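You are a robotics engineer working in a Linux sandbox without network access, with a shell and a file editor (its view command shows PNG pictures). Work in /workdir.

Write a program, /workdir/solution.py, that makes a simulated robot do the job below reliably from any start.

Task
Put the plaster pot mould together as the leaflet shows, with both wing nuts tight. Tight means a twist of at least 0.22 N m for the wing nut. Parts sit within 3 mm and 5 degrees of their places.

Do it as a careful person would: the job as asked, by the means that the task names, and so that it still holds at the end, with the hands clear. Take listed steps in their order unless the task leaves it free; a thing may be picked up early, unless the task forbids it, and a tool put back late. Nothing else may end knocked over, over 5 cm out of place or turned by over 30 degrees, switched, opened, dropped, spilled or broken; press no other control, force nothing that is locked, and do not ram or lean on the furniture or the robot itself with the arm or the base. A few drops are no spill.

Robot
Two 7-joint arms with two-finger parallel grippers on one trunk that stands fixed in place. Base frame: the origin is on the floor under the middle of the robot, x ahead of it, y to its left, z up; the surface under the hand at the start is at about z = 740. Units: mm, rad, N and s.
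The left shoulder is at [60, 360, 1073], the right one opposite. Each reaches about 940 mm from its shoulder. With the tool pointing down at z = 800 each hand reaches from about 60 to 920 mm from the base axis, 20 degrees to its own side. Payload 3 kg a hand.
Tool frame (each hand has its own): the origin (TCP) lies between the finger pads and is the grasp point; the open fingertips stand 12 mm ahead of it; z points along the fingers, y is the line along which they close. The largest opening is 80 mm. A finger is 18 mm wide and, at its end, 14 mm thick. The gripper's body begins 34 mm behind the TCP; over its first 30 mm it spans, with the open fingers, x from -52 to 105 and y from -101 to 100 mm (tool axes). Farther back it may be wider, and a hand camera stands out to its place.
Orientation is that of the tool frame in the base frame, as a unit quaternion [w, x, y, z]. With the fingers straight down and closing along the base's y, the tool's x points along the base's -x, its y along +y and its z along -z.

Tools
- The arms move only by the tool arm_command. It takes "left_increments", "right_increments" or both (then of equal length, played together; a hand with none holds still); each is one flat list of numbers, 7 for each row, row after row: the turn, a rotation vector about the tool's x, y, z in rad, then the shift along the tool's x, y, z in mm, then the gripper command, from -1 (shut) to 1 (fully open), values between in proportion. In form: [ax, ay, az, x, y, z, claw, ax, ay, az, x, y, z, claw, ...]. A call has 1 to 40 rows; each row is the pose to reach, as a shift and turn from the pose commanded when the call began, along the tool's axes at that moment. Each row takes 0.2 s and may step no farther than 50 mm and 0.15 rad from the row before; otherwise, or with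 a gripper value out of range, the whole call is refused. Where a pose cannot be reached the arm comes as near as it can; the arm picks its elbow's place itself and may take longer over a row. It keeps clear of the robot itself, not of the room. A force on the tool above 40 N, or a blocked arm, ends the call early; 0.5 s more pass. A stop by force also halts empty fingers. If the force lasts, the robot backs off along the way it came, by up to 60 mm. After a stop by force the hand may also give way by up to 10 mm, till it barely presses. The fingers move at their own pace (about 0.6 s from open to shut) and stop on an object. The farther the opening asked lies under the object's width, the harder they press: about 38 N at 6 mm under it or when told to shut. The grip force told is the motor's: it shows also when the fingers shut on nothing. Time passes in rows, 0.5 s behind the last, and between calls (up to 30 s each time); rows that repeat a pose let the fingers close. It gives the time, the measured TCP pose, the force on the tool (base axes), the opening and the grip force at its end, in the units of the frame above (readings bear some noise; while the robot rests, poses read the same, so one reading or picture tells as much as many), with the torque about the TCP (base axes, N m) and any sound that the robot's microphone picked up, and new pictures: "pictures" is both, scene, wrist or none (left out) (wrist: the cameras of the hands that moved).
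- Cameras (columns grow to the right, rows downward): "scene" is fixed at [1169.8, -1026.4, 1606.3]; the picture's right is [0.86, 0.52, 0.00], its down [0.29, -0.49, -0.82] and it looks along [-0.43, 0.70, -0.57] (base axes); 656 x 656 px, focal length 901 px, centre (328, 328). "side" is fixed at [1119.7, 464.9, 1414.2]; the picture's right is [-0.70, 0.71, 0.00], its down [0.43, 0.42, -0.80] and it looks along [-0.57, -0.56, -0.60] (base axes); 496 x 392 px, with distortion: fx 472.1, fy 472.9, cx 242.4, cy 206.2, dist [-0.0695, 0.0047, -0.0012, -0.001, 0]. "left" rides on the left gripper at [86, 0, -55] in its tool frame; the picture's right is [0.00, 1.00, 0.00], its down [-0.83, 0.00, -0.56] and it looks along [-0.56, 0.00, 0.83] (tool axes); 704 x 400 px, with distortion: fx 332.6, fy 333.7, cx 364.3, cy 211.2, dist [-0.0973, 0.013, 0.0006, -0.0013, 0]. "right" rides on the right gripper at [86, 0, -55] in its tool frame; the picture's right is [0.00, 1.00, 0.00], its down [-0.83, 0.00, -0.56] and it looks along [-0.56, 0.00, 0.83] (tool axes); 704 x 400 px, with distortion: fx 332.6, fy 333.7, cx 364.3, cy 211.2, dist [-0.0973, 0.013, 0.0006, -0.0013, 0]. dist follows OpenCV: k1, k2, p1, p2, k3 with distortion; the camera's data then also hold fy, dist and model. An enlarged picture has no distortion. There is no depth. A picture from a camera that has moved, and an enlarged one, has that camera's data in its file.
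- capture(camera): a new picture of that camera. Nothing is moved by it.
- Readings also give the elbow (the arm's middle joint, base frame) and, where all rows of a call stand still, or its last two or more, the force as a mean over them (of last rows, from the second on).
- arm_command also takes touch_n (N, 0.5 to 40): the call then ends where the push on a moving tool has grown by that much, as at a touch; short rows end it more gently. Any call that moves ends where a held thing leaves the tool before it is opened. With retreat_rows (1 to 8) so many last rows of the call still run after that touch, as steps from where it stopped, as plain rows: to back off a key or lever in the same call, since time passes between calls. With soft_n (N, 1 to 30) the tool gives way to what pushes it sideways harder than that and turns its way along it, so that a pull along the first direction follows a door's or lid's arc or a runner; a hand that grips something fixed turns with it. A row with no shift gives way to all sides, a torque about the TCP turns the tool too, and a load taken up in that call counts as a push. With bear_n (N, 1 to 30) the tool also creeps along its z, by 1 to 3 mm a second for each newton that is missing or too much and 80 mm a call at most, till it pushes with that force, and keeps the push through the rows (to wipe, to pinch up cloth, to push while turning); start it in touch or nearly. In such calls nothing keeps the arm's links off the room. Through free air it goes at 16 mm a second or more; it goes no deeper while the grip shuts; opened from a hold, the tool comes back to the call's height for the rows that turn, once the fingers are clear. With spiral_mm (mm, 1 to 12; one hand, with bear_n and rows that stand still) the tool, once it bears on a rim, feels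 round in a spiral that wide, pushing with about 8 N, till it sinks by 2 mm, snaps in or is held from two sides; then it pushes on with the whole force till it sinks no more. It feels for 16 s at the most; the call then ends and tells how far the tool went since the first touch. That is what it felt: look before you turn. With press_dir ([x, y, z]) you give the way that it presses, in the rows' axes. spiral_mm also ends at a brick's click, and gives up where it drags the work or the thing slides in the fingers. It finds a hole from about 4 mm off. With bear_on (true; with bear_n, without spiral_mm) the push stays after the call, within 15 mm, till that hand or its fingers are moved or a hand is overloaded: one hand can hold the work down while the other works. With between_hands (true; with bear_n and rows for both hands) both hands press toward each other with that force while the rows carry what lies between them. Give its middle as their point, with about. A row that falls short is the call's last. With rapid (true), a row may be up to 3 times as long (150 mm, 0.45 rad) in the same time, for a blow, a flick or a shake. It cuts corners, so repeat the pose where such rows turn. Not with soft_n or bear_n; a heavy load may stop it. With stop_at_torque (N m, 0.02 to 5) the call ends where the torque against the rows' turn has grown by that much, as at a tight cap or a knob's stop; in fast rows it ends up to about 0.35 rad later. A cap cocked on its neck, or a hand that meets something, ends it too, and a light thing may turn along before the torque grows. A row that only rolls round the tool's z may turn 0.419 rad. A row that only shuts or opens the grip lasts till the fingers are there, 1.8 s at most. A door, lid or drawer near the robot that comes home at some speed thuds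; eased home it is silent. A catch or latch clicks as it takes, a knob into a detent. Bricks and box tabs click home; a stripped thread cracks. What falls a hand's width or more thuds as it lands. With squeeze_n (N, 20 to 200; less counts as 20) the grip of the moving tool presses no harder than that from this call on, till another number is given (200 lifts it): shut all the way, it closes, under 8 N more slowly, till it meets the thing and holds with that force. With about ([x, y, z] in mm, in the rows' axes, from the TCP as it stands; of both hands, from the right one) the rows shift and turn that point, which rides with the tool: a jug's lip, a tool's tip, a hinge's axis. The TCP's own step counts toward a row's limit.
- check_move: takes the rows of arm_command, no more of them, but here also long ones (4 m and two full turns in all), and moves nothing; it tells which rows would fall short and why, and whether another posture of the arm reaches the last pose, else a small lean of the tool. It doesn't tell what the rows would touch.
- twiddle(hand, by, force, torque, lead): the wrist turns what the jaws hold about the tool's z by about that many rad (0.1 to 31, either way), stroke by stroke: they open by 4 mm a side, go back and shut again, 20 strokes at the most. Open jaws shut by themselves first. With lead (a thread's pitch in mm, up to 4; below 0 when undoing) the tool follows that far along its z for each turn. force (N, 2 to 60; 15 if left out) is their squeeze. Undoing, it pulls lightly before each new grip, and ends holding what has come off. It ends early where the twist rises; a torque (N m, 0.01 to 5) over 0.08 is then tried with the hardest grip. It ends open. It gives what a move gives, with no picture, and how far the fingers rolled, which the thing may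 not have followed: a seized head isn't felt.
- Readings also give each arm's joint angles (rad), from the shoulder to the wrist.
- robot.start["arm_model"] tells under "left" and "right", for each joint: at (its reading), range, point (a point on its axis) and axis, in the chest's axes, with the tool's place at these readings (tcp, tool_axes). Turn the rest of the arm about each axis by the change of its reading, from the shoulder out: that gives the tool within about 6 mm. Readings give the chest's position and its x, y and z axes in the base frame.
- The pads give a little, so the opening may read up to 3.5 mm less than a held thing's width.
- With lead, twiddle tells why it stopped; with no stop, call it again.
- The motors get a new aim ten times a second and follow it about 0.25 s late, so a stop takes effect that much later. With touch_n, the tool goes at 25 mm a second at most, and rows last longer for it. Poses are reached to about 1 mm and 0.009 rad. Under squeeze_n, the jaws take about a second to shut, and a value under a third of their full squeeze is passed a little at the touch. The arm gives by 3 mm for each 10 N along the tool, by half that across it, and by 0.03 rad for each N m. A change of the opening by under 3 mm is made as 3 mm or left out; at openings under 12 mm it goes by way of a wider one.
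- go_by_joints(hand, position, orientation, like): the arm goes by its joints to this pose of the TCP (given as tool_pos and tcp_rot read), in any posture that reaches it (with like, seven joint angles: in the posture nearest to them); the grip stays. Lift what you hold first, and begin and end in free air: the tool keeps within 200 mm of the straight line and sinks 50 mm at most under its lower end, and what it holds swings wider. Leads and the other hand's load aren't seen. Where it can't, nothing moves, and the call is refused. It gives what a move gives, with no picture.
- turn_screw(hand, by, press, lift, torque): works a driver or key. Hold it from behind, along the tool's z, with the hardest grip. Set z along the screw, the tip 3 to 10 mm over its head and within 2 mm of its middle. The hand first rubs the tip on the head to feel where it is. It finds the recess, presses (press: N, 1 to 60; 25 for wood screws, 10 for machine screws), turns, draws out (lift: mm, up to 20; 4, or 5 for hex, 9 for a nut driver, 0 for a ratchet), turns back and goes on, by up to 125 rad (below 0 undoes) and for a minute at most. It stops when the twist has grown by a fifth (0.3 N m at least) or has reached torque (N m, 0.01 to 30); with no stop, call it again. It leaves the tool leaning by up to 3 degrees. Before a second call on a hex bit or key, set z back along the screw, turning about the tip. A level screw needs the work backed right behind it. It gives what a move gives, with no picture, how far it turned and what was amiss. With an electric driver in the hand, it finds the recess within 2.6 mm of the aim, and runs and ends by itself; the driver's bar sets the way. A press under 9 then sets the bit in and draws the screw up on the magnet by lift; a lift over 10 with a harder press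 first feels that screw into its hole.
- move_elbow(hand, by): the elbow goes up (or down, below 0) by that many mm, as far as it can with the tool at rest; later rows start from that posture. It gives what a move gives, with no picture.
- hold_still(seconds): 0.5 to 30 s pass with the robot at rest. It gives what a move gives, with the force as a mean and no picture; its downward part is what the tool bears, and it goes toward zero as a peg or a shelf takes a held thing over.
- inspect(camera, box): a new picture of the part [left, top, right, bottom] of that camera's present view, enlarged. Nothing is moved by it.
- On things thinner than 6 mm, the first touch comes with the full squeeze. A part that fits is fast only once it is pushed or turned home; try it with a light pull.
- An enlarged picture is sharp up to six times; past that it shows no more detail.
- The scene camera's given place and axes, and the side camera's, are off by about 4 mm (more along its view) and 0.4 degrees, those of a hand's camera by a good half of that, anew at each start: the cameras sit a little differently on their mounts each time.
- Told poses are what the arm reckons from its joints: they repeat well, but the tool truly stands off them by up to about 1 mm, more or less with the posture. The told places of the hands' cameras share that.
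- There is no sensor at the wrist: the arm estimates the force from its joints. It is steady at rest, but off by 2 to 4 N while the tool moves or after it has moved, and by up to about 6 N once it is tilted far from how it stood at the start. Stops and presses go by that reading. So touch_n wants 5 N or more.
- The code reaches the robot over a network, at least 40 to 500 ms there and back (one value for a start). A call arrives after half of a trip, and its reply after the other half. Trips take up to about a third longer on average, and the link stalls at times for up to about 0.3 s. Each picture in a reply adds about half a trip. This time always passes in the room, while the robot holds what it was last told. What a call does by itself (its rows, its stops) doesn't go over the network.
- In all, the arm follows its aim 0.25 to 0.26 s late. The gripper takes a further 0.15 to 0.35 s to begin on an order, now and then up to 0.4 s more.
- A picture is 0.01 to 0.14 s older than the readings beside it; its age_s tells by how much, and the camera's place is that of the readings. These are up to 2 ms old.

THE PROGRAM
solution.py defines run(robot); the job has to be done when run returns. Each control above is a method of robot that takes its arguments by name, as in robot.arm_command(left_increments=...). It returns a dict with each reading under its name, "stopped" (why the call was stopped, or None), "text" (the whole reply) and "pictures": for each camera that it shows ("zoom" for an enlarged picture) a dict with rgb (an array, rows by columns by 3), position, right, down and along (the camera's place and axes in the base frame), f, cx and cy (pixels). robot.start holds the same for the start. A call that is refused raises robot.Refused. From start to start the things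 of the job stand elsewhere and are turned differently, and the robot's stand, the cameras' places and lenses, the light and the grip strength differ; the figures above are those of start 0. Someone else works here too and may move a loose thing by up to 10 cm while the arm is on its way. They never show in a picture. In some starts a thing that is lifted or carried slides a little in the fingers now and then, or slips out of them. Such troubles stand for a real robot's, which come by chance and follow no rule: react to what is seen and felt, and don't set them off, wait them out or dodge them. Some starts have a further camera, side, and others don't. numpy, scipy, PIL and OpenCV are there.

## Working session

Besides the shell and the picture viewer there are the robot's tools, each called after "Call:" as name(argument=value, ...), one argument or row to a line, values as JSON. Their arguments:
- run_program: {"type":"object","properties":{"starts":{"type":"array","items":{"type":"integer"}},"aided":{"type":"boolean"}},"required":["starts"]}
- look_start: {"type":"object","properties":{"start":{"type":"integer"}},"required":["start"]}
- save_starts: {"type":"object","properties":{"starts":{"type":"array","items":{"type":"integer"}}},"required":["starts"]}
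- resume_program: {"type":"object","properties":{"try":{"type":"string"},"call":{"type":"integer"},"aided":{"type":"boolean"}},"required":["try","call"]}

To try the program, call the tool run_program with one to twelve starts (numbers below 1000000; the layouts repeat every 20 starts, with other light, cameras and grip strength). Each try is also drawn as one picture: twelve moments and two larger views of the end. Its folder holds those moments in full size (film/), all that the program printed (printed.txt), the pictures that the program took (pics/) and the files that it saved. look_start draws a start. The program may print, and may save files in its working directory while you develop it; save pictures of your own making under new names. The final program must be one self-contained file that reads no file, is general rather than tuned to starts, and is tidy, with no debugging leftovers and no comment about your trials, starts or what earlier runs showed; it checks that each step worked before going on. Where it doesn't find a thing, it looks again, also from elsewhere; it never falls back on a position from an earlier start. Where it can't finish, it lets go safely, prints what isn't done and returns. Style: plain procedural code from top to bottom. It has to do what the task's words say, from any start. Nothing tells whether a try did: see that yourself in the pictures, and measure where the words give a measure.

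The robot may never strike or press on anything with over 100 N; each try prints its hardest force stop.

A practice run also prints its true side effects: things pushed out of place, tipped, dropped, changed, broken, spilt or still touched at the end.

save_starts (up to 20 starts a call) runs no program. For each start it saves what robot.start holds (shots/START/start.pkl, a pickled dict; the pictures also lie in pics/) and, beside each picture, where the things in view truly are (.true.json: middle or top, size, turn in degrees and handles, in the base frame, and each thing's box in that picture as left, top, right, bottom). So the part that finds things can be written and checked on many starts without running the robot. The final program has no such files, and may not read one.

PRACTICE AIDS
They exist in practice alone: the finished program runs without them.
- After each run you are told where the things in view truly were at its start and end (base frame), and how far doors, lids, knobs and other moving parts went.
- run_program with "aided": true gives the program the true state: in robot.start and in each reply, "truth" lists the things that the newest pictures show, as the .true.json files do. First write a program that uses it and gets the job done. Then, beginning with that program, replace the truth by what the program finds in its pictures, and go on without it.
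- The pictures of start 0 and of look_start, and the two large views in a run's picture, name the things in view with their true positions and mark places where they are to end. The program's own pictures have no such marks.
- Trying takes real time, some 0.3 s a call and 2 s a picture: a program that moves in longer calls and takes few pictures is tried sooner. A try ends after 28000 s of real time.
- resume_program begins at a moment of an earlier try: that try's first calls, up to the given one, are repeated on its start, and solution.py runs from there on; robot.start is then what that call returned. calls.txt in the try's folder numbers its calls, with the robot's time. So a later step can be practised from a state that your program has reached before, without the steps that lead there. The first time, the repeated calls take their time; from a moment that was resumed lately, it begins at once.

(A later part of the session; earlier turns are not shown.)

View /workdir/tmp/scenes0.png

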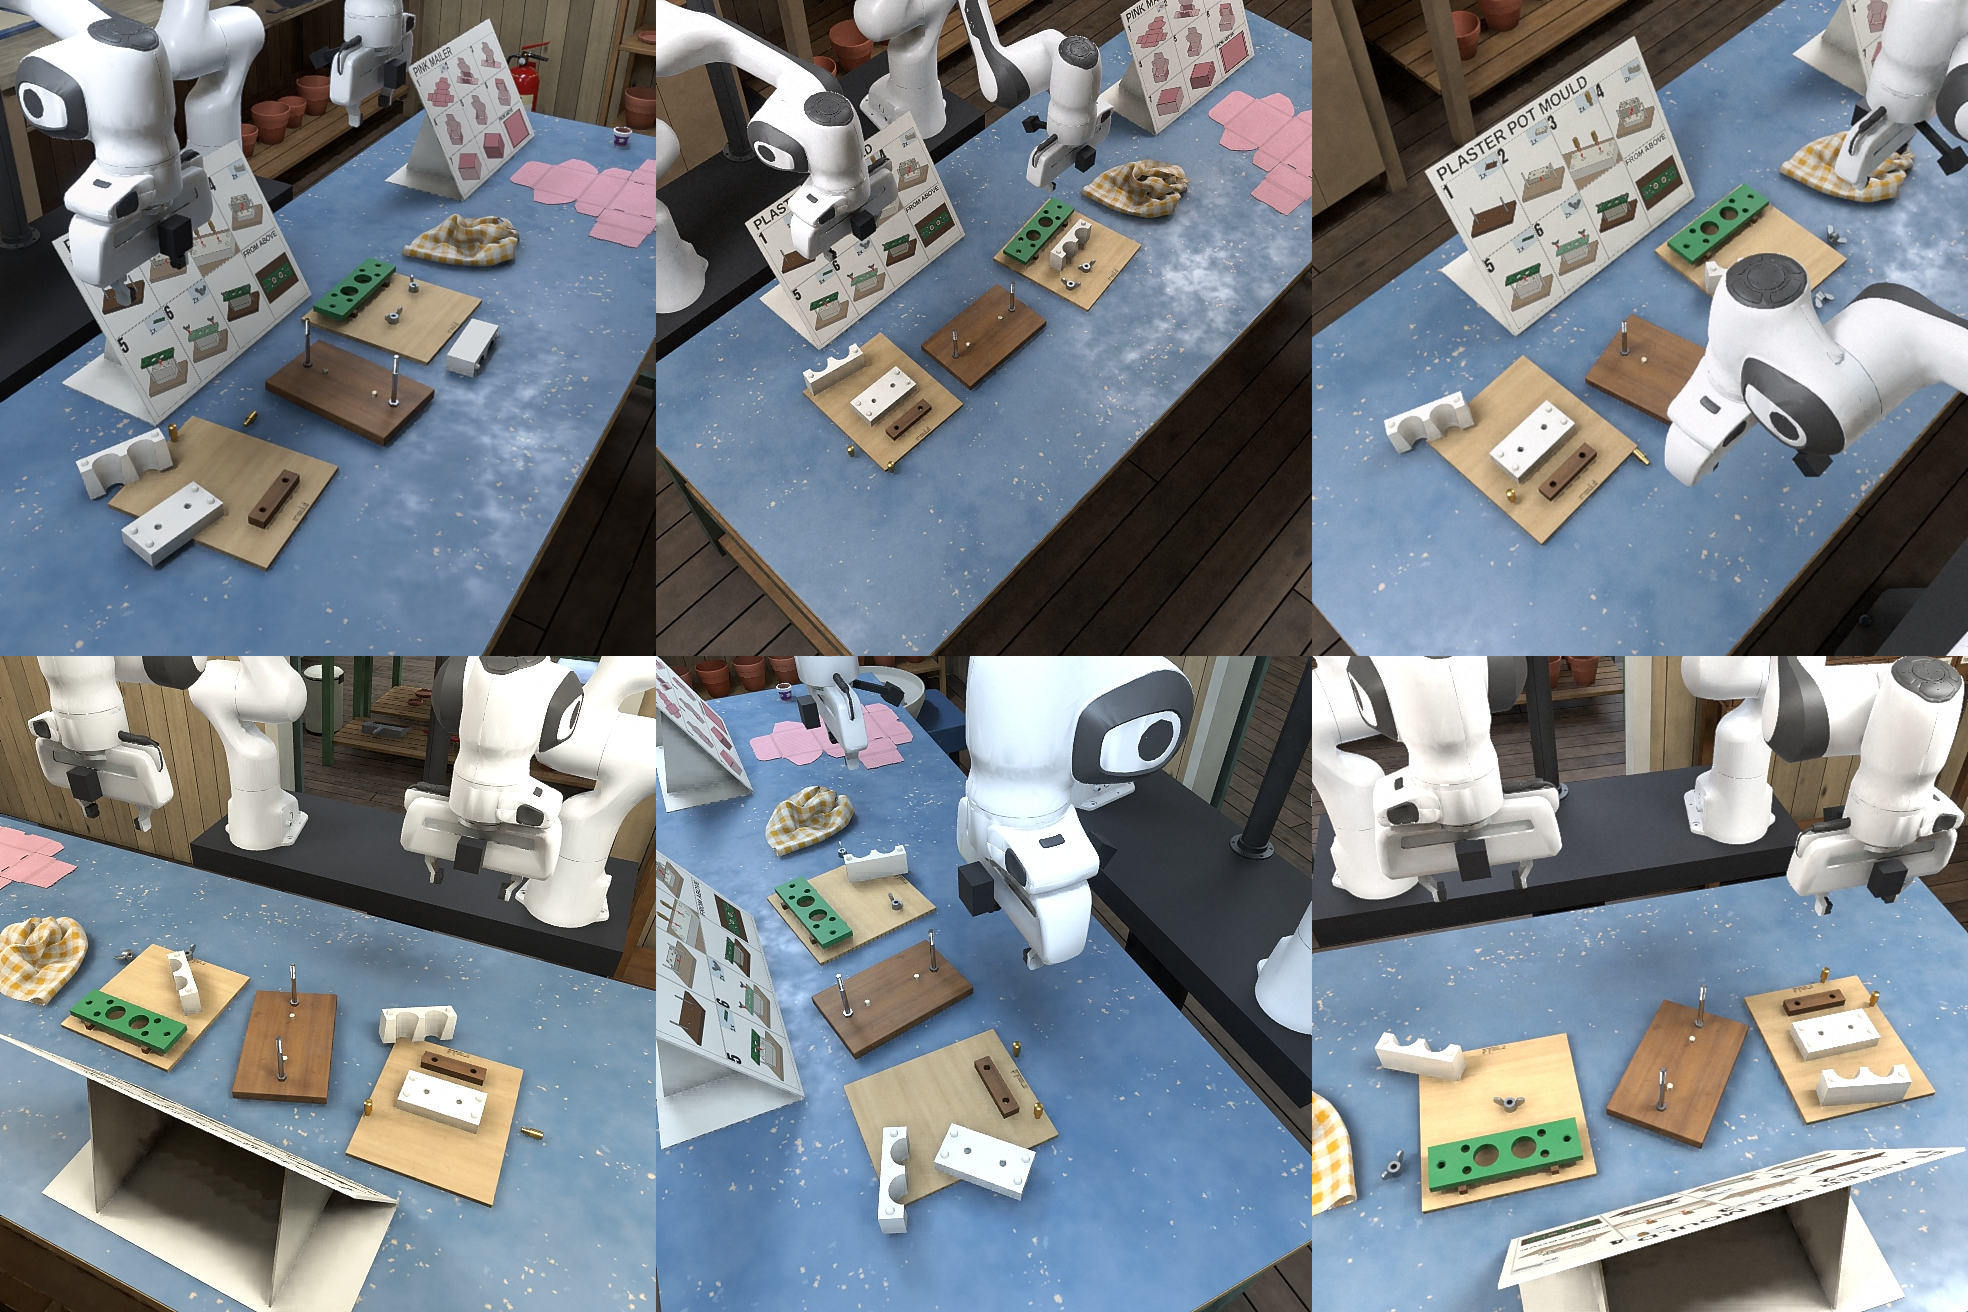

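```bash
cd /workdir; python3 -c "
import json,pickle,glob
for s in range(20):
    d=pickle.load(open(f'shots/{s}/start.pkl','rb'))
    th={}
    allt=[]
    for f in glob.glob(f'shots/{s}/pics/*.true.json'):
        for t in json.load(open(f))['things']:
            k=(t['name'],tuple(t['centre']))
            th[k]=t
    print('==',s,len(d['pictures']),'L',[round(x) for x in d['left_tool_pos']],'R',[round(x) for x in d['right_tool_pos']], d['left_tcp_rot'],d['right_tcp_rot'])
    o=[]
    for k in sorted(th):
        t=th[k]
        n={'mould base':'BASE','plaster foot piece':'foot','drain pin':'pin','plaster side piece':'side','pouring plate':'plate','wing nut':'nut','ware board':'wb','leaflet':'LEAF','tea towel':'tow'}.get(t['name'],t['name'])
        c=t['centre']
        o.append(f\"{n}({c[0]:.0f},{c[1]:.0f},{c[2]:.0f} y{t.get('yaw',0):.0f}\"+(f\" T{t['tilt']}\" if t.get('tilt') else '')+')')
    print('   ',' '.join(o))
"
```

```text
== 0 4 L [509, 204, 1081] R [529, -354, 1061] [0.001, 0.0, 1.0, 0.0] [0.0, -0.001, 1.0, 0.0]
    pin(487,-309,764 y93) pin(549,-211,746 y6 T91) LEAF(344,-80,873 y90) BASE(640,-78,794 y-5) foot(593,-438,763 y-101) side(476,-396,774 y59 T10) side(760,119,754 y94 T90) plate(515,160,767 y90) tow(617,454,758 y0) wb(590,160,750 y90) wb(601,-340,752 y95) nut(593,232,760 y133) nut(609,124,760 y-103)
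== 1 4 L [598, 263, 994] R [488, -180, 1078] [-0.001, 0.0, 1.0, 0.0] [0.0, 0.001, 1.0, 0.0]
    pin(637,-361,755 y-99) pin(714,-332,755 y25) LEAF(316,-41,873 y91) BASE(630,0,794 y89) foot(594,-240,763 y89) side(488,-269,775 y-100) side(611,288,775 y98) plate(531,277,767 y98) tow(617,554,758 y0) wb(589,-240,752 y89) wb(606,288,750 y98) nut(667,275,760 y-109) nut(674,215,760 y-156)
== 2 4 L [413, 310, 1043] R [541, -148, 1044] [0.0, -0.001, 1.0, 0.0] [0.001, 0.0, 1.0, -0.001]
    pin(571,296,746 y80 T91) pin(654,472,764 y62) BASE(631,170,794 y14) foot(698,391,763 y-88) side(673,-47,775 y53) side(825,478,774 y-115 T13) plate(774,-108,767 y-92) tow(683,-404,758 y0) wb(699,-105,750 y-92) wb(703,392,752 y-88) nut(554,-113,748 y86 T97) nut(620,-237,748 y0 T97)
== 3 4 L [490, 243, 1020] R [599, -261, 1062] [0.0, -0.001, 1.0, 0.0] [0.0, -0.001, 1.0, 0.0]
    pin(646,416,746 y-170 T91) pin(717,196,764 y-127) BASE(643,30,794 y20) foot(657,287,763 y-87) side(536,207,774 y125 T11) side(612,-189,775 y47) plate(722,-222,767 y-91) tow(633,-504,758 y0) wb(647,-221,750 y-91) wb(662,287,752 y-87) nut(532,-240,760 y169) nut(573,-353,748 y-179 T97)
== 4 4 L [575, 306, 1063] R [604, -223, 1025] [0.0, 0.001, 1.0, 0.0] [0.0, 0.0, 1.0, 0.0]
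    pin(529,256,755 y-146) pin(554,365,764 y10) LEAF(924,-20,873 y-92) BASE(656,71,794 y11) foot(649,396,763 y-47) side(574,-246,775 y-9) side(762,374,775 y-113) plate(722,-170,767 y-78) tow(633,-504,758 y0) wb(648,-185,750 y-78) wb(660,300,752 y-90) nut(575,-134,760 y106) nut(616,-347,751 y83)
== 5 4 L [620, 295, 996] R [535, -172, 1045] [0.001, 0.0, 1.0, 0.0] [0.0, 0.001, 1.0, 0.0]
    pin(541,337,764 y-172) pin(608,390,764 y58) BASE(650,60,794 y-37) foot(655,300,763 y-90) side(552,-301,775 y-117) side(757,290,775 y-100) plate(734,-203,767 y-91) wb(659,-201,750 y-91) wb(660,300,752 y-90) nut(653,-188,760 y-105) nut(708,-345,751 y145)
== 6 4 L [458, 326, 1077] R [515, -86, 1013] [0.0, 0.0, 1.0, 0.0] [-0.001, 0.001, 1.0, 0.0]
    pin(586,487,764 y-14) pin(787,507,764 y12) BASE(649,134,794 y14) foot(704,404,763 y-87) side(598,-133,775 y5) side(790,348,775 y-104) plate(785,-110,767 y-90) tow(683,-404,758 y0) wb(709,404,752 y-87) wb(710,-110,750 y-90) nut(565,-206,748 y-91 T97) nut(640,-214,760 y-132)
== 7 4 L [313, 695, 1013] R [519, -95, 1001] [0.0, 0.0, 1.0, 0.0] [0.0, 0.0, 1.0, 0.0]
    pin(622,413,764 y-29) pin(791,457,764 y-145) BASE(668,85,794 y-21) foot(705,356,763 y-87) side(679,-115,775 y-46) side(785,360,775 y93) plate(785,-160,767 y-90) wb(710,-160,750 y-90) nut(559,-150,747 y71 T121) nut(638,-268,760 y136)
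== 8 4 L [503, 224, 1072] R [614, -296, 1060] [0.0, -0.001, 1.0, 0.0] [0.0, -0.001, 1.0, 0.0]
    pin(627,336,755 y165) pin(640,236,764 y-131) BASE(741,43,794 y-161) foot(748,308,763 y-88) side(706,-145,775 y86) side(828,311,775 y92) plate(823,-215,767 y-94) tow(733,-504,758 y0) wb(749,-210,750 y-94) wb(753,308,752 y-88) nut(648,-133,760 y-17) nut(654,-301,760 y-111)
== 9 4 L [489, 181, 1001] R [595, -221, 1028] [0.0, 0.0, 1.0, 0.0] [-0.001, -0.001, 1.0, -0.001]
    pin(556,239,764 y-164) pin(562,369,764 y82) LEAF(912,20,873 y-87) BASE(610,20,794 y151) foot(657,289,763 y-93) side(645,-229,775 y-92) side(742,257,775 y-102) plate(725,-231,767 y-92) tow(633,-504,758 y0) wb(650,-229,750 y-92) wb(662,289,752 y-93) nut(529,-328,760 y49) nut(586,-256,760 y-10)
== 10 4 L [616, 305, 1078] R [524, -194, 1044] [0.0, 0.0, 1.0, 0.0] [0.0, -0.001, 1.0, 0.0]
    pin(690,373,764 y-51) pin(735,396,755 y166) BASE(707,32,794 y-5) foot(835,356,761 y-101 T12) side(701,-224,775 y-88) side(796,187,775 y-82) plate(781,-222,767 y-88) wb(703,291,752 y-93) wb(706,-224,750 y-88) nut(624,-217,760 y4) nut(665,-307,760 y98)
== 11 4 L [523, 249, 1041] R [623, -209, 1078] [0.001, -0.001, 1.0, 0.0] [-0.001, 0.001, 1.0, 0.001]
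    pin(595,410,755 y-96) pin(774,320,755 y20) BASE(633,39,794 y-150) foot(640,289,763 y-92) side(644,-194,775 y87) side(726,315,775 y-99) plate(738,-216,767 y-91) tow(633,-504,758 y0) wb(645,289,752 y-92) wb(663,-215,750 y-91) nut(569,-144,760 y106) nut(653,-316,760 y156)
== 12 4 L [576, 205, 1026] R [585, -358, 996] [0.0, -0.002, 1.0, 0.0] [0.0, -0.001, 1.0, 0.0]
    pin(549,173,764 y-78) pin(767,171,764 y137) LEAF(919,77,873 y-90) BASE(656,-3,794 y-75) foot(658,259,763 y-89) side(577,-267,775 y-28) side(687,356,775 y-8) plate(735,-260,767 y-90) tow(633,-554,758 y0) wb(660,-260,750 y-90) wb(663,259,752 y-89) nut(547,-357,760 y-112) nut(628,-389,748 y-11 T97)
== 13 4 L [526, 169, 1017] R [541, -277, 1071] [0.0, 0.001, 1.0, 0.0] [0.0, 0.0, 1.0, 0.0]
    pin(567,-304,764 y-146) pin(676,-172,764 y-122) LEAF(342,53,873 y93) BASE(600,-9,794 y-15) foot(536,-168,763 y-177) side(489,-288,775 y44) side(606,379,774 y107 T8) plate(515,260,767 y90) wb(590,-250,752 y90) wb(590,260,750 y90) nut(457,327,754 y96 T33) nut(646,250,760 y16)
== 14 4 L [533, 308, 1065] R [516, -163, 1069] [0.0, 0.0, 1.0, 0.0] [0.0, -0.001, 1.0, 0.0]
    pin(592,395,764 y-21) pin(766,238,764 y178) BASE(647,-11,794 y5) foot(646,308,763 y-91) side(651,-227,775 y-86) side(726,307,775 y89) plate(730,-221,767 y-86) wb(651,308,752 y-91) wb(656,-226,750 y-86) nut(514,-263,748 y102 T97) nut(597,-246,760 y73)
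== 15 4 L [560, 169, 990] R [594, -301, 998] [0.0, -0.001, 1.0, 0.0] [0.0, -0.002, 1.0, 0.0]
    pin(662,341,764 y16) pin(681,165,764 y89) LEAF(900,-20,873 y-90) BASE(665,-27,794 y-180) foot(639,243,763 y-85) side(632,-196,775 y-108) side(719,250,775 y95) plate(735,-260,767 y-90) tow(633,-554,758 y0) wb(644,244,752 y-85) wb(660,-260,750 y-90) nut(541,-223,760 y-76) nut(543,-400,751 y-177)
== 16 4 L [516, 298, 1031] R [662, -174, 991] [0.0, 0.0, 1.0, 0.0] [-0.001, 0.0, 1.0, 0.0]
    pin(602,285,764 y-4) pin(740,410,755 y-95) LEAF(956,24,873 y-86) BASE(691,52,794 y-30) foot(705,300,763 y-90) side(666,-268,775 y-166) side(785,300,775 y90) plate(785,-210,767 y-90) tow(683,-504,758 y0) wb(710,-210,750 y-90) wb(710,300,752 y-90) nut(531,-193,751 y-102) nut(635,-140,760 y0)
== 17 4 L [410, 342, 1067] R [564, -144, 1034] [-0.001, 0.001, 1.0, 0.0] [0.0, -0.001, 1.0, 0.0]
    pin(647,481,764 y172) pin(718,438,764 y161) BASE(666,134,794 y-88) foot(655,400,763 y-90) side(655,-110,775 y-90) side(752,323,775 y77) plate(735,-110,767 y-90) tow(633,-404,758 y0) wb(660,-110,750 y-90) wb(660,400,752 y-90) nut(546,-101,760 y-170) nut(618,-250,751 y131)
== 18 4 L [489, 202, 1041] R [548, -184, 986] [-0.001, 0.002, 1.0, 0.001] [0.0, 0.0, 1.0, 0.0]
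    pin(576,-224,764 y-116) pin(616,-349,764 y74) LEAF(436,82,873 y90) BASE(709,-14,794 y-166) foot(695,-250,763 y90) side(615,-250,775 y-90) side(695,260,775 y90) plate(615,260,767 y90) wb(690,-250,752 y90) wb(690,260,750 y90) nut(727,362,760 y101) nut(801,233,760 y123)
== 19 4 L [572, 283, 1070] R [559, -284, 1046] [0.0, 0.0, 1.0, 0.0] [0.0, 0.0, 1.0, 0.0]
    pin(678,229,764 y-49) pin(738,264,764 y-78) BASE(693,3,794 y147) foot(656,363,761 y170 T11) side(705,-260,775 y-90) side(825,274,775 y-146) plate(785,-260,767 y-90) tow(683,-554,758 y0) wb(710,-260,750 y-90) wb(710,250,752 y-90) nut(618,-364,760 y3) nut(649,-263,760 y26)
```

```bash
cd /workdir; cat > solution.py <<'EOF'
import numpy as np
def run(robot):
    print(robot.start['text'])
    r=robot.inspect(camera='scene', box=[105,30,400,340])
    print(r['text']); print({k:v for k,v in r['pictures']['zoom'].items() if k!='rgb'}, r['pictures']['zoom']['rgb'].shape)
    for b in ([110,140,220,250],[170,110,280,220],[225,75,335,185],[270,50,380,160],[155,220,265,330],[210,185,320,295],[265,150,375,260],[300,120,410,230]):
        r=robot.inspect(camera='scene', box=b)
    for b in ([60,370,170,480],[165,390,295,510],[330,170,440,280]):
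        r=robot.inspect(camera='scene', box=b)
EOF
```

```text
(no output)
```

Call:
run_program(
  starts=[2],
)

```text
start 2: the program ran to its end; ended at 5 s after 12 calls; force stops 0; side effects: none; picture: runs/002_start2/film.png
truly, at the start (base frame, mm): mould base middle [631.0, 170.0, 794.0], turned 14.0 degrees; plaster foot piece middle [698.0, 391.0, 763.0], turned -88.0 degrees; drain pin middle [571.0, 296.0, 746.0], turned 80.0 degrees; plaster side piece middle [825.0, 478.0, 774.0], turned -115.0 degrees; drain pin middle [654.0, 472.0, 764.0], turned 62.0 degrees; plaster side piece middle [673.0, -47.0, 775.0], turned 53.0 degrees; pouring plate middle [774.0, -108.0, 767.0], turned -92.0 degrees; wing nut middle [620.0, -237.0, 748.0], turned 0.0 degrees; wing nut middle [554.0, -113.0, 748.0], turned 86.0 degrees; ware board middle [699.0, -105.0, 750.0], turned -92.0 degrees; tea towel middle [683.0, -404.0, 758.0], its own corners [[676.0, -390.0, 741.0], [630.0, -496.0, 745.0], [639.0, -489.0, 754.0], [791.0, -328.0, 741.0]], 30% lying open; ware board middle [703.0, 392.0, 752.0], turned -88.0 degrees
truly, at the end (base frame, mm): mould base middle [631.0, 170.0, 794.0], turned 14.0 degrees; plaster foot piece middle [698.0, 391.0, 763.0], turned -88.0 degrees; drain pin middle [571.0, 296.0, 746.0], turned 80.0 degrees; plaster side piece middle [825.0, 478.0, 774.0], turned -115.0 degrees; drain pin middle [654.0, 472.0, 764.0], turned 62.0 degrees; plaster side piece middle [673.0, -47.0, 775.0], turned 53.0 degrees; pouring plate middle [774.0, -108.0, 767.0], turned -92.0 degrees; wing nut middle [620.0, -237.0, 748.0], turned 0.0 degrees; wing nut middle [554.0, -113.0, 748.0], turned 86.0 degrees;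 ware board middle [699.0, -105.0, 750.0], turned -92.0 degrees; tea towel middle [683.0, -404.0, 758.0], its own corners [[676.0, -390.0, 741.0], [630.0, -496.0, 745.0], [639.0, -489.0, 754.0], [791.0, -328.0, 741.0]], 30% lying open; ware board middle [703.0, 392.0, 752.0], turned -88.0 degrees
t: 0.0
left_tool_pos: [412.7, 309.8, 1043.0]
left_tcp_rot: [0.0, -0.001, 1.0, 0.0]
left_wrist_force: [0.0, 0.0, 0.0]
left_wrist_torque: [0.0, 0.0, 0.0]
left_finger_gap: 79.9
left_grip_force: 0.2
left_joint angles: [0.079, -0.571, 0.061, 2.7, 0.04, 1.012, 0.11]
left_elbow: [-42.1, 363.0, 1383.1]
right_tool_pos: [540.9, -148.4, 1043.6]
right_tcp_rot: [0.001, 0.0, 1.0, -0.001]
right_wrist_force: [0.0, 0.0, 0.0]
right_wrist_torque: [0.0, 0.0, 0.0]
right_finger_gap: 79.9
right_grip_force: 0.0
right_joint angles: [0.305, -0.038, 0.108, 2.189, 0.003, 0.991, 0.412]
right_elbow: [123.9, -330.1, 1392.2]
chest position: [-0.1, -0.1, 1073.0]
chest axes: [[1.0, 0.0004, 0.0], [-0.0004, 1.0, 0.0], [0.0, 0.0, 1.0]]
2.12 times; it has an f, cx and cy of its own
{'position': array([ 164.2,  729.5, 1935.7]), 'right': array([-0.723 , -0.6909,  0.    ]), 'down': array([-0.567 ,  0.5934, -0.5713]), 'along': array([ 0.3947, -0.413 , -0.8208]), 'f': 1907.0, 'cx': 487.8, 'cy': 630.6, 'age_s': 0.109} (656, 656, 3)
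```

```bash
cd /workdir; ls -R runs/002_start2 | head -80; cat runs/002_start2/calls.txt; python3 -c "
from PIL import Image
import glob
fs=sorted(glob.glob('runs/002_start2/pics/*zoom*.png'))
print(fs)
im=Image.new('RGB',(656*3,656*2))
for i,f in enumerate(fs[1:7]):
    im.paste(Image.open(f),((i%3)*656,(i//3)*656))
im.save('tmp/a.png')
im=Image.new('RGB',(656*3,656*2))
for i,f in enumerate(fs[7:]+fs[:1]):
    im.paste(Image.open(f),((i%3)*656,(i//3)*656))
im.save('tmp/b.png')
"
```

```text
runs/002_start2:
calls.txt
film
film.png
pics
printed.txt
solution.py

runs/002_start2/film:
00_0s.png
01_0s.png
02_0s.png
03_5s.png
04_5s.png
05_5s.png
06_5s.png
07_5s.png
08_5s.png
09_5s.png
10_5s.png
11_5s.png

runs/002_start2/pics:
000_left.json
000_left.png
000_right.json
000_right.png
000_scene.json
000_scene.png
000_side.json
000_side.png
001_zoom.json
001_zoom.png
002_zoom.json
002_zoom.png
003_zoom.json
003_zoom.png
004_zoom.json
004_zoom.png
005_zoom.json
005_zoom.png
006_zoom.json
006_zoom.png
007_zoom.json
007_zoom.png
008_zoom.json
008_zoom.png
009_zoom.json
009_zoom.png
010_zoom.json
010_zoom.png
011_zoom.json
011_zoom.png
012_zoom.json
012_zoom.png
1 0.2 s inspect
2 0.7 s inspect
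3 1.1 s inspect
4 1.5 s inspect
5 2.0 s inspect
6 2.4 s inspect
7 2.9 s inspect
8 3.3 s inspect
9 3.8 s inspect
10 4.2 s inspect
11 4.7 s inspect
12 5.1 s inspect
['runs/002_start2/pics/001_zoom.png', 'runs/002_start2/pics/002_zoom.png', 'runs/002_start2/pics/003_zoom.png', 'runs/002_start2/pics/004_zoom.png', 'runs/002_start2/pics/005_zoom.png', 'runs/002_start2/pics/006_zoom.png', 'runs/002_start2/pics/007_zoom.png', 'runs/002_start2/pics/008_zoom.png', 'runs/002_start2/pics/009_zoom.png', 'runs/002_start2/pics/010_zoom.png', 'runs/002_start2/pics/011_zoom.png', 'runs/002_start2/pics/012_zoom.png']
```

View /workdir/tmp/a.png

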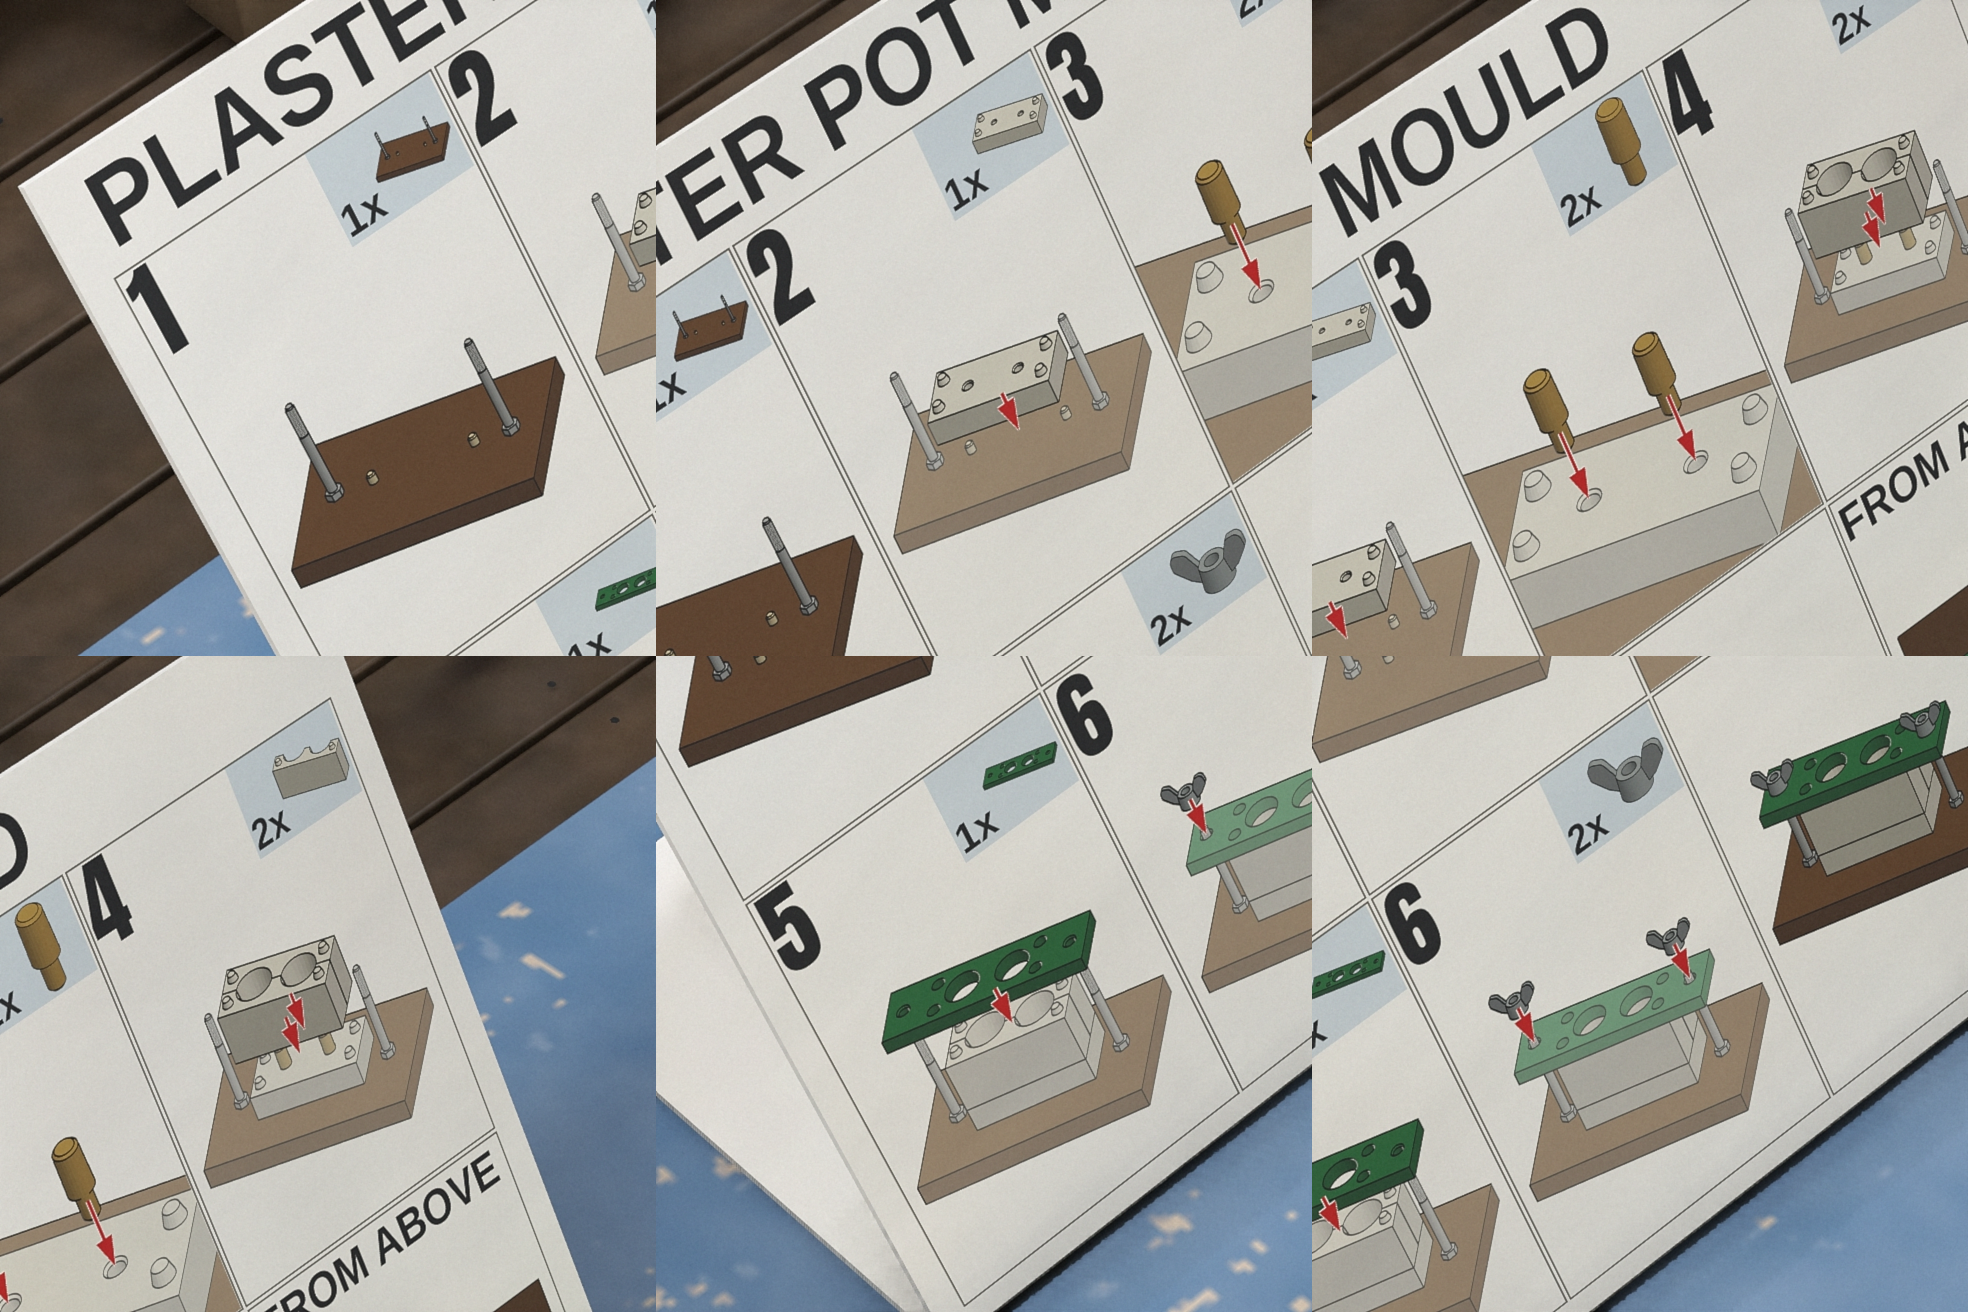

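View /workdir/tmp/b.png

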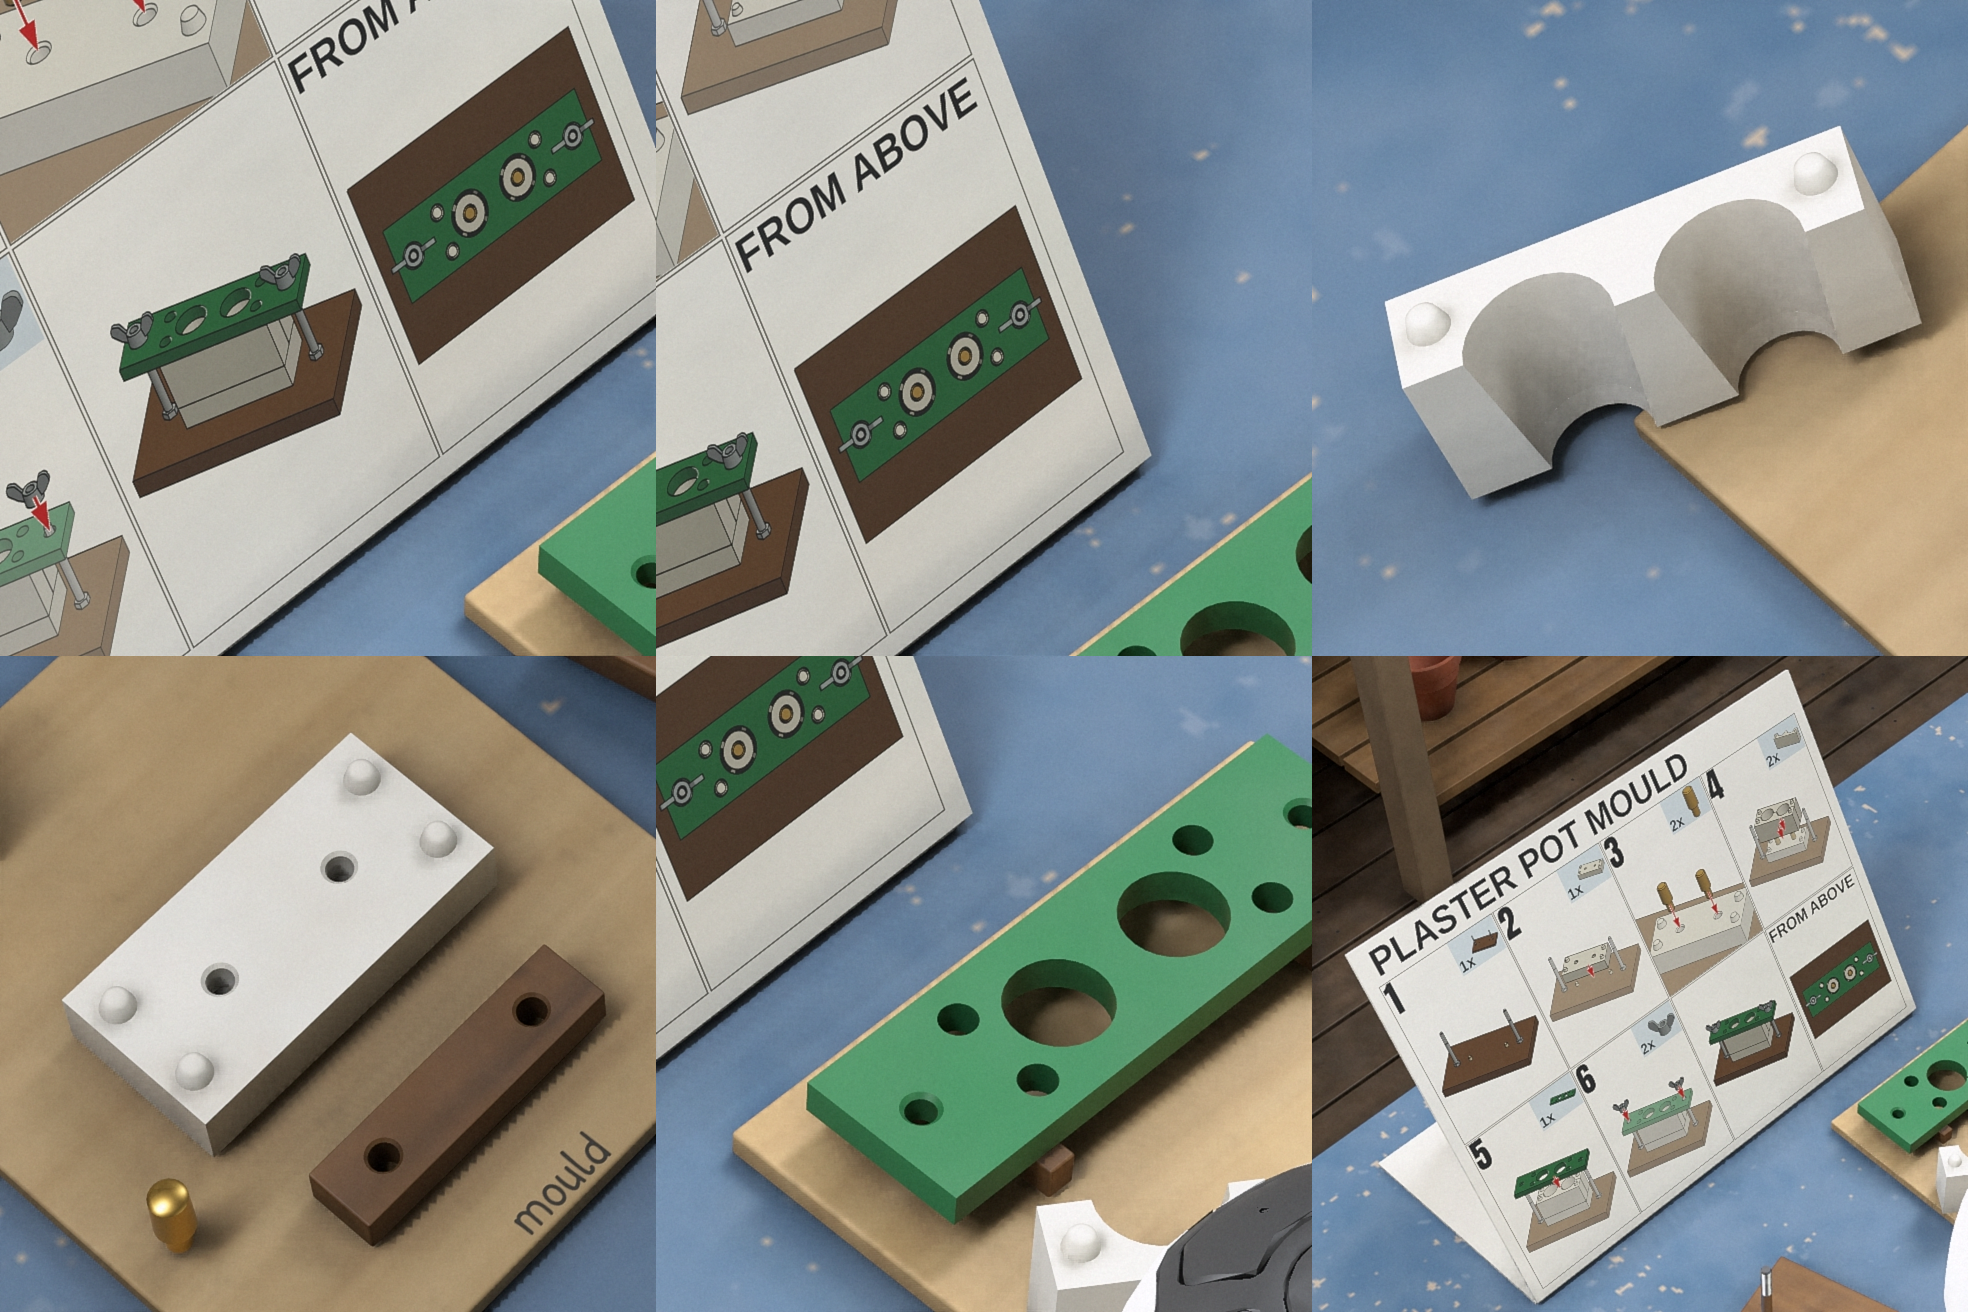

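```bash
cd /workdir
cat > solution.py <<'EOF'
import numpy as np, json
def run(robot):
    print(json.dumps(robot.start['truth'],default=str)[:3000])
    r=robot.capture(camera='left')
    print(r.keys(), r['text'])
    r=robot.inspect(camera='left', box=[200,50,440,200])
    print(r['text']); print({k:v for k,v in r['pictures']['zoom'].items() if k!='rgb'}, r['pictures']['zoom']['rgb'].shape)
    r=robot.inspect(camera='left', box=[200,50,300,150])
    print(r['text']); print({k:v for k,v in r['pictures']['zoom'].items() if k!='rgb'}, r['pictures']['zoom']['rgb'].shape)
    r=robot.inspect(camera='left', box=[0,0,704,400])
    print(r['text']); print({k:v for k,v in r['pictures']['zoom'].items() if k!='rgb'}, r['pictures']['zoom']['rgb'].shape)
    r=robot.inspect(camera='left', box=[200,50,260,80])
    print(r['text']); print({k:v for k,v in r['pictures']['zoom'].items() if k!='rgb'}, r['pictures']['zoom']['rgb'].shape)
    r=robot.arm_command(left_increments=[0,0,0,0,0,10,1]*2)
    print(r.keys()); print(r['text'][:1500])
    r=robot.check_move(left_increments=[0,0,0,-600,0,10,1, 0,0,0,-800,0,10,1])
    print(r.keys()); print(r['text'])
    r=robot.check_move(left_increments=[0,0,3,0,0,10,1, 0,0,6,0,0,10,1])
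    print(r.keys()); print(r['text'])
    r=robot.check_move(left_increments=[0,0,0.3,0,0,10,1])
    print(r)
    print([m for m in dir(robot) if not m.startswith('_')])
EOF
```

```text
(no output)
```

Call:
run_program(
  starts=[0],
  aided=true,
)

```text
start 0: the program ran to its end; ended at 4 s after 9 calls; force stops 0; side effects: none; picture: runs/003_start0/film.png
truly, at the start (base frame, mm): mould base middle [640.0, -78.0, 794.0], turned -5.0 degrees; plaster foot piece middle [593.0, -438.0, 763.0], turned -101.0 degrees; drain pin middle [487.0, -309.0, 764.0], turned 93.0 degrees; plaster side piece middle [476.0, -396.0, 774.0], turned 59.0 degrees; drain pin middle [549.0, -211.0, 746.0], turned 6.0 degrees; plaster side piece middle [760.0, 119.0, 754.0], turned 94.0 degrees; pouring plate middle [515.0, 160.0, 767.0], turned 90.0 degrees; wing nut middle [609.0, 124.0, 760.0], turned -103.0 degrees; wing nut middle [593.0, 232.0, 760.0], turned 133.0 degrees; ware board middle [601.0, -340.0, 752.0], turned 95.0 degrees; ware board middle [590.0, 160.0, 750.0], turned 90.0 degrees; leaflet middle [344.0, -80.0, 873.0], turned 90.0 degrees; tea towel middle [617.0, 454.0, 758.0], its own corners [[624.0, 441.0, 741.0], [670.0, 546.0, 745.0], [661.0, 539.0, 754.0], [509.0, 378.0, 741.0]], 30% lying open
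truly, at the end (base frame, mm): mould base middle [640.0, -78.0, 794.0], turned -5.0 degrees; plaster foot piece middle [593.0, -438.0, 763.0], turned -101.0 degrees; drain pin middle [487.0, -309.0, 764.0], turned 93.0 degrees; plaster side piece middle [476.0, -396.0, 774.0], turned 59.0 degrees; drain pin middle [549.0, -211.0, 746.0], turned 6.0 degrees; plaster side piece middle [760.0, 119.0, 754.0], turned 94.0 degrees; pouring plate middle [515.0, 160.0, 767.0], turned 90.0 degrees; wing nut middle [609.0, 124.0, 760.0], turned -103.0 degrees; wing nut middle [593.0, 232.0, 760.0], turned 133.0 degrees; ware board middle [601.0, -340.0, 752.0], turned 95.0 degrees; ware board middle [590.0, 160.0, 750.0], turned 90.0 degrees; leaflet middle [344.0, -80.0, 873.0], turned 90.0 degrees; tea towel middle [617.0, 454.0, 758.0], its own corners [[624.0, 441.0, 741.0], [670.0, 546.0, 745.0], [661.0, 539.0, 754.0], [509.0, 378.0, 741.0]], 30% lying open
1: the arm is stretched; short by 285.0 mm and 0.0 rad; no clear posture reaches the last pose from here)
dict_keys(['stopped', 'text', 'left hand would fall short', 'truth', 'pictures'])
left hand would fall short: row 2 (row 2: joint 2, 7 at its end (1 is at the shoulder); short by 2.0 mm and 1.1 rad; another posture of the arm reaches the last pose)
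{'stopped': None, 'text': 'every row is in reach', 'every row is in reach': '', 'truth': [{'name': 'mould base', 'centre': [640.0, -78.0, 794.0], 'size': [220.0, 140.0, 108.0], 'yaw': -5.0, 'tilt': 0, 'foot_top_z': [740.0, 848.0]}, {'name': 'plaster foot piece', 'centre': [593.0, -438.0, 763.0], 'size': [116.0, 58.0, 28.0], 'yaw': -101.0, 'tilt': 0, 'foot_top_z': [749.0, 777.0]}, {'name': 'drain pin', 'centre': [487.0, -309.0, 764.0], 'size': [12.0, 12.0, 30.0], 'yaw': 93.0, 'tilt': 0, 'foot_top_z': [749.0, 779.0]}, {'name': 'plaster side piece', 'centre': [476.0, -396.0, 774.0], 'size': [116.0, 29.0, 52.0], 'yaw': 59.0, 'tilt': 10, 'foot_top_z': [740.0, 808.0]}, {'name': 'drain pin', 'centre': [549.0, -211.0, 746.0], 'size': [12.0, 12.0, 30.0], 'yaw': 6.0, 'tilt': 91, 'foot_top_z': [737.0, 755.0]}, {'name': 'plaster side piece', 'centre': [760.0, 119.0, 754.0], 'size': [116.0, 29.0, 52.0], 'yaw': 94.0, 'tilt': 90, 'foot_top_z': [740.0, 769.0]}, {'name': 'pouring plate', 'centre': [515.0, 160.0, 767.0], 'size': [192.0, 58.0, 12.0], 'yaw': 90.0, 'tilt': 0, 'foot_top_z': [761.0, 773.0]}, {'name': 'wing nut', 'centre': [609.0, 124.0, 760.0], 'size': [43.0, 19.0, 22.0], 'yaw': -103.0, 'tilt': 0, 'foot_top_z': [749.0, 771.0]}, {'name': 'wing nut', 'centre': [593.0, 232.0, 760.0], 'size': [43.0, 19.0, 22.0], 'yaw': 133.0, 'tilt': 0, 'foot_top_z': [749.0, 771.0]}, {'name': 'ware board', 'centre': [601.0, -340.0, 752.0], 'size': [200.0, 240.0, 24.0], 'yaw': 95.0, 'tilt': 0, 'foot_top_z': [740.0, 763.0]}, {'name': 'ware board', 'centre': [590.0, 160.0, 750.0], 'size': [220.0, 240.0, 21.0], 'yaw': 90.0, 'tilt': 0, 'foot_top_z': [740.0, 761.0]}, {'name': 'leaflet', 'centre': [344.0, -80.0, 873.0], 'size': [420.0, 193.0, 265.0], 'yaw': 90.0, 'tilt': 0, 'foot_top_z': [740.0, 1005.0]},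 {'name': 'tea towel', 'centre': [617.0, 454.0, 758.0], 'corners': [[695.0, 418.0, 748.0], [670.0, 546.0, 745.0], [534.0, 504.0, 743.0], [512.0, 342.0, 741.0]], 'top_z': 798.0, 'own_corners': [[624.0, 441.0, 741.0], [670.0, 546.0, 745.0], [661.0, 539.0, 754.0], [509.0, 378.0, 741.0]], 'lies_open': 0.3}], 'pictures': {}}
['Refused', 'start']
```

```bash
cd /workdir; grep -v '^\[{"name' runs/003_start0/printed.txt | cut -c1-400 | head -70
```

```text
dict_keys(['stopped', 'text', 'taken', 'truth', 'pictures']) taken
2.52 times; it has an f, cx and cy of its own
{'position': array([ 423.4,  204.6, 1134.6]), 'right': array([-0.e+00,  1.e+00, -2.e-04]), 'down': array([8.249e-01, 2.000e-04, 5.653e-01]), 'along': array([ 5.653e-01, -2.000e-04, -8.249e-01]), 'f': 838.4, 'cx': 470.3, 'cy': 424.9, 'age_s': 0.027} (397, 704, 3)
3.70 times; it has an f, cx and cy of its own
{'position': array([ 423.4,  204.6, 1134.5]), 'right': array([-1.e-04,  1.e+00, -2.e-04]), 'down': array([8.249e-01, 3.000e-04, 5.652e-01]), 'along': array([ 5.652e-01, -1.000e-04, -8.249e-01]), 'f': 1231.5, 'cx': 790.3, 'cy': 624.2, 'age_s': 0.024} (397, 704, 3)
0.85 times; it has an f, cx and cy of its own
{'position': array([ 423.4,  204.6, 1134.5]), 'right': array([-1.e-04,  1.e+00, -2.e-04]), 'down': array([8.249e-01, 3.000e-04, 5.652e-01]), 'along': array([ 5.652e-01, -1.000e-04, -8.249e-01]), 'f': 283.0, 'cx': 363.8, 'cy': 210.8, 'age_s': 0.03} (397, 704, 3)
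10.77 times; it has an f, cx and cy of its own
{'position': array([ 423.4,  204.6, 1134.5]), 'right': array([-1.e-04,  1.e+00, -2.e-04]), 'down': array([8.249e-01, 3.000e-04, 5.652e-01]), 'along': array([ 5.652e-01, -1.000e-04, -8.249e-01]), 'f': 3582.2, 'cx': 1853.7, 'cy': 1828.7, 'age_s': 0.036} (397, 704, 3)
dict_keys(['stopped', 'text', 't', 'left_tool_pos', 'left_tcp_rot', 'left_wrist_force', 'left_wrist_torque', 'left_finger_gap', 'left_grip_force', 'left_joint angles', 'left_elbow', 'right_tool_pos', 'right_tcp_rot', 'right_wrist_force', 'right_wrist_torque', 'right_finger_gap', 'right_grip_force', 'right_joint angles', 'right_elbow', "left joints allow a turn about the tool's z of", 'chest positi
t: 3.3
left_tool_pos: [508.8, 204.1, 1070.8]
left_tcp_rot: [0.001, 0.0, 1.0, 0.0]
left_wrist_force: [0.9, -0.3, 0.3]
left_wrist_torque: [-0.11, 0.18, 0.09]
left_finger_gap: 79.9
left_grip_force: 0.1
left_joint angles: [0.197, -0.216, 0.131, 2.313, 0.031, 1.044, 0.309]
left_elbow: [69.8, 347.0, 1398.9]
right_tool_pos: [528.9, -354.1, 1061.4]
right_tcp_rot: [0.0, -0.001, 1.0, 0.0]
right_wrist_force: [-0.2, -0.3, 0.7]
right_wrist_torque: [0.02, -0.06, -0.03]
right_finger_gap: 79.9
right_grip_force: 0.1
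right_joint angles: [0.017, -0.222, -0.005, 2.344, -0.002, 1.019, 0.012]
right_elbow: [70.8, -360.0, 1399.0]
left joints allow a turn about the tool's z of: [4.014, -1.745]
chest position: [-0.1, 0.1, 1072.9]
chest axes: [[1.0, 0.0, 0.0], [0.0, 1.0, 0.0], [0.0, 0.0, 1.0]]
dict_keys(['stopped', 'text', 'left hand would fall short', 'truth', 'pictures'])
left hand would fall short: row 1, 2 (row 1: the arm is stretched; short by 285.0 mm and 0.0 rad; no clear posture reaches the last pose from here)
dict_keys(['stopped', 'text', 'left hand would fall short', 'truth', 'pictures'])
left hand would fall short: row 2 (row 2: joint 2, 7 at its end (1 is at the shoulder); short by 2.0 mm and 1.1 rad; another posture of the arm reaches the last pose)
{'stopped': None, 'text': 'every row is in reach', 'every row is in reach': '', 'truth': [{'name': 'mould base', 'centre': [640.0, -78.0, 794.0], 'size': [220.0, 140.0, 108.0], 'yaw': -5.0, 'tilt': 0, 'foot_top_z': [740.0, 848.0]}, {'name': 'plaster foot piece', 'centre': [593.0, -438.0, 763.0], 'size': [116.0, 58.0, 28.0], 'yaw': -101.0, 'tilt': 0, 'foot_top_z': [749.0, 777.0]}, {'name': 'drain p
['Refused', 'start']
```

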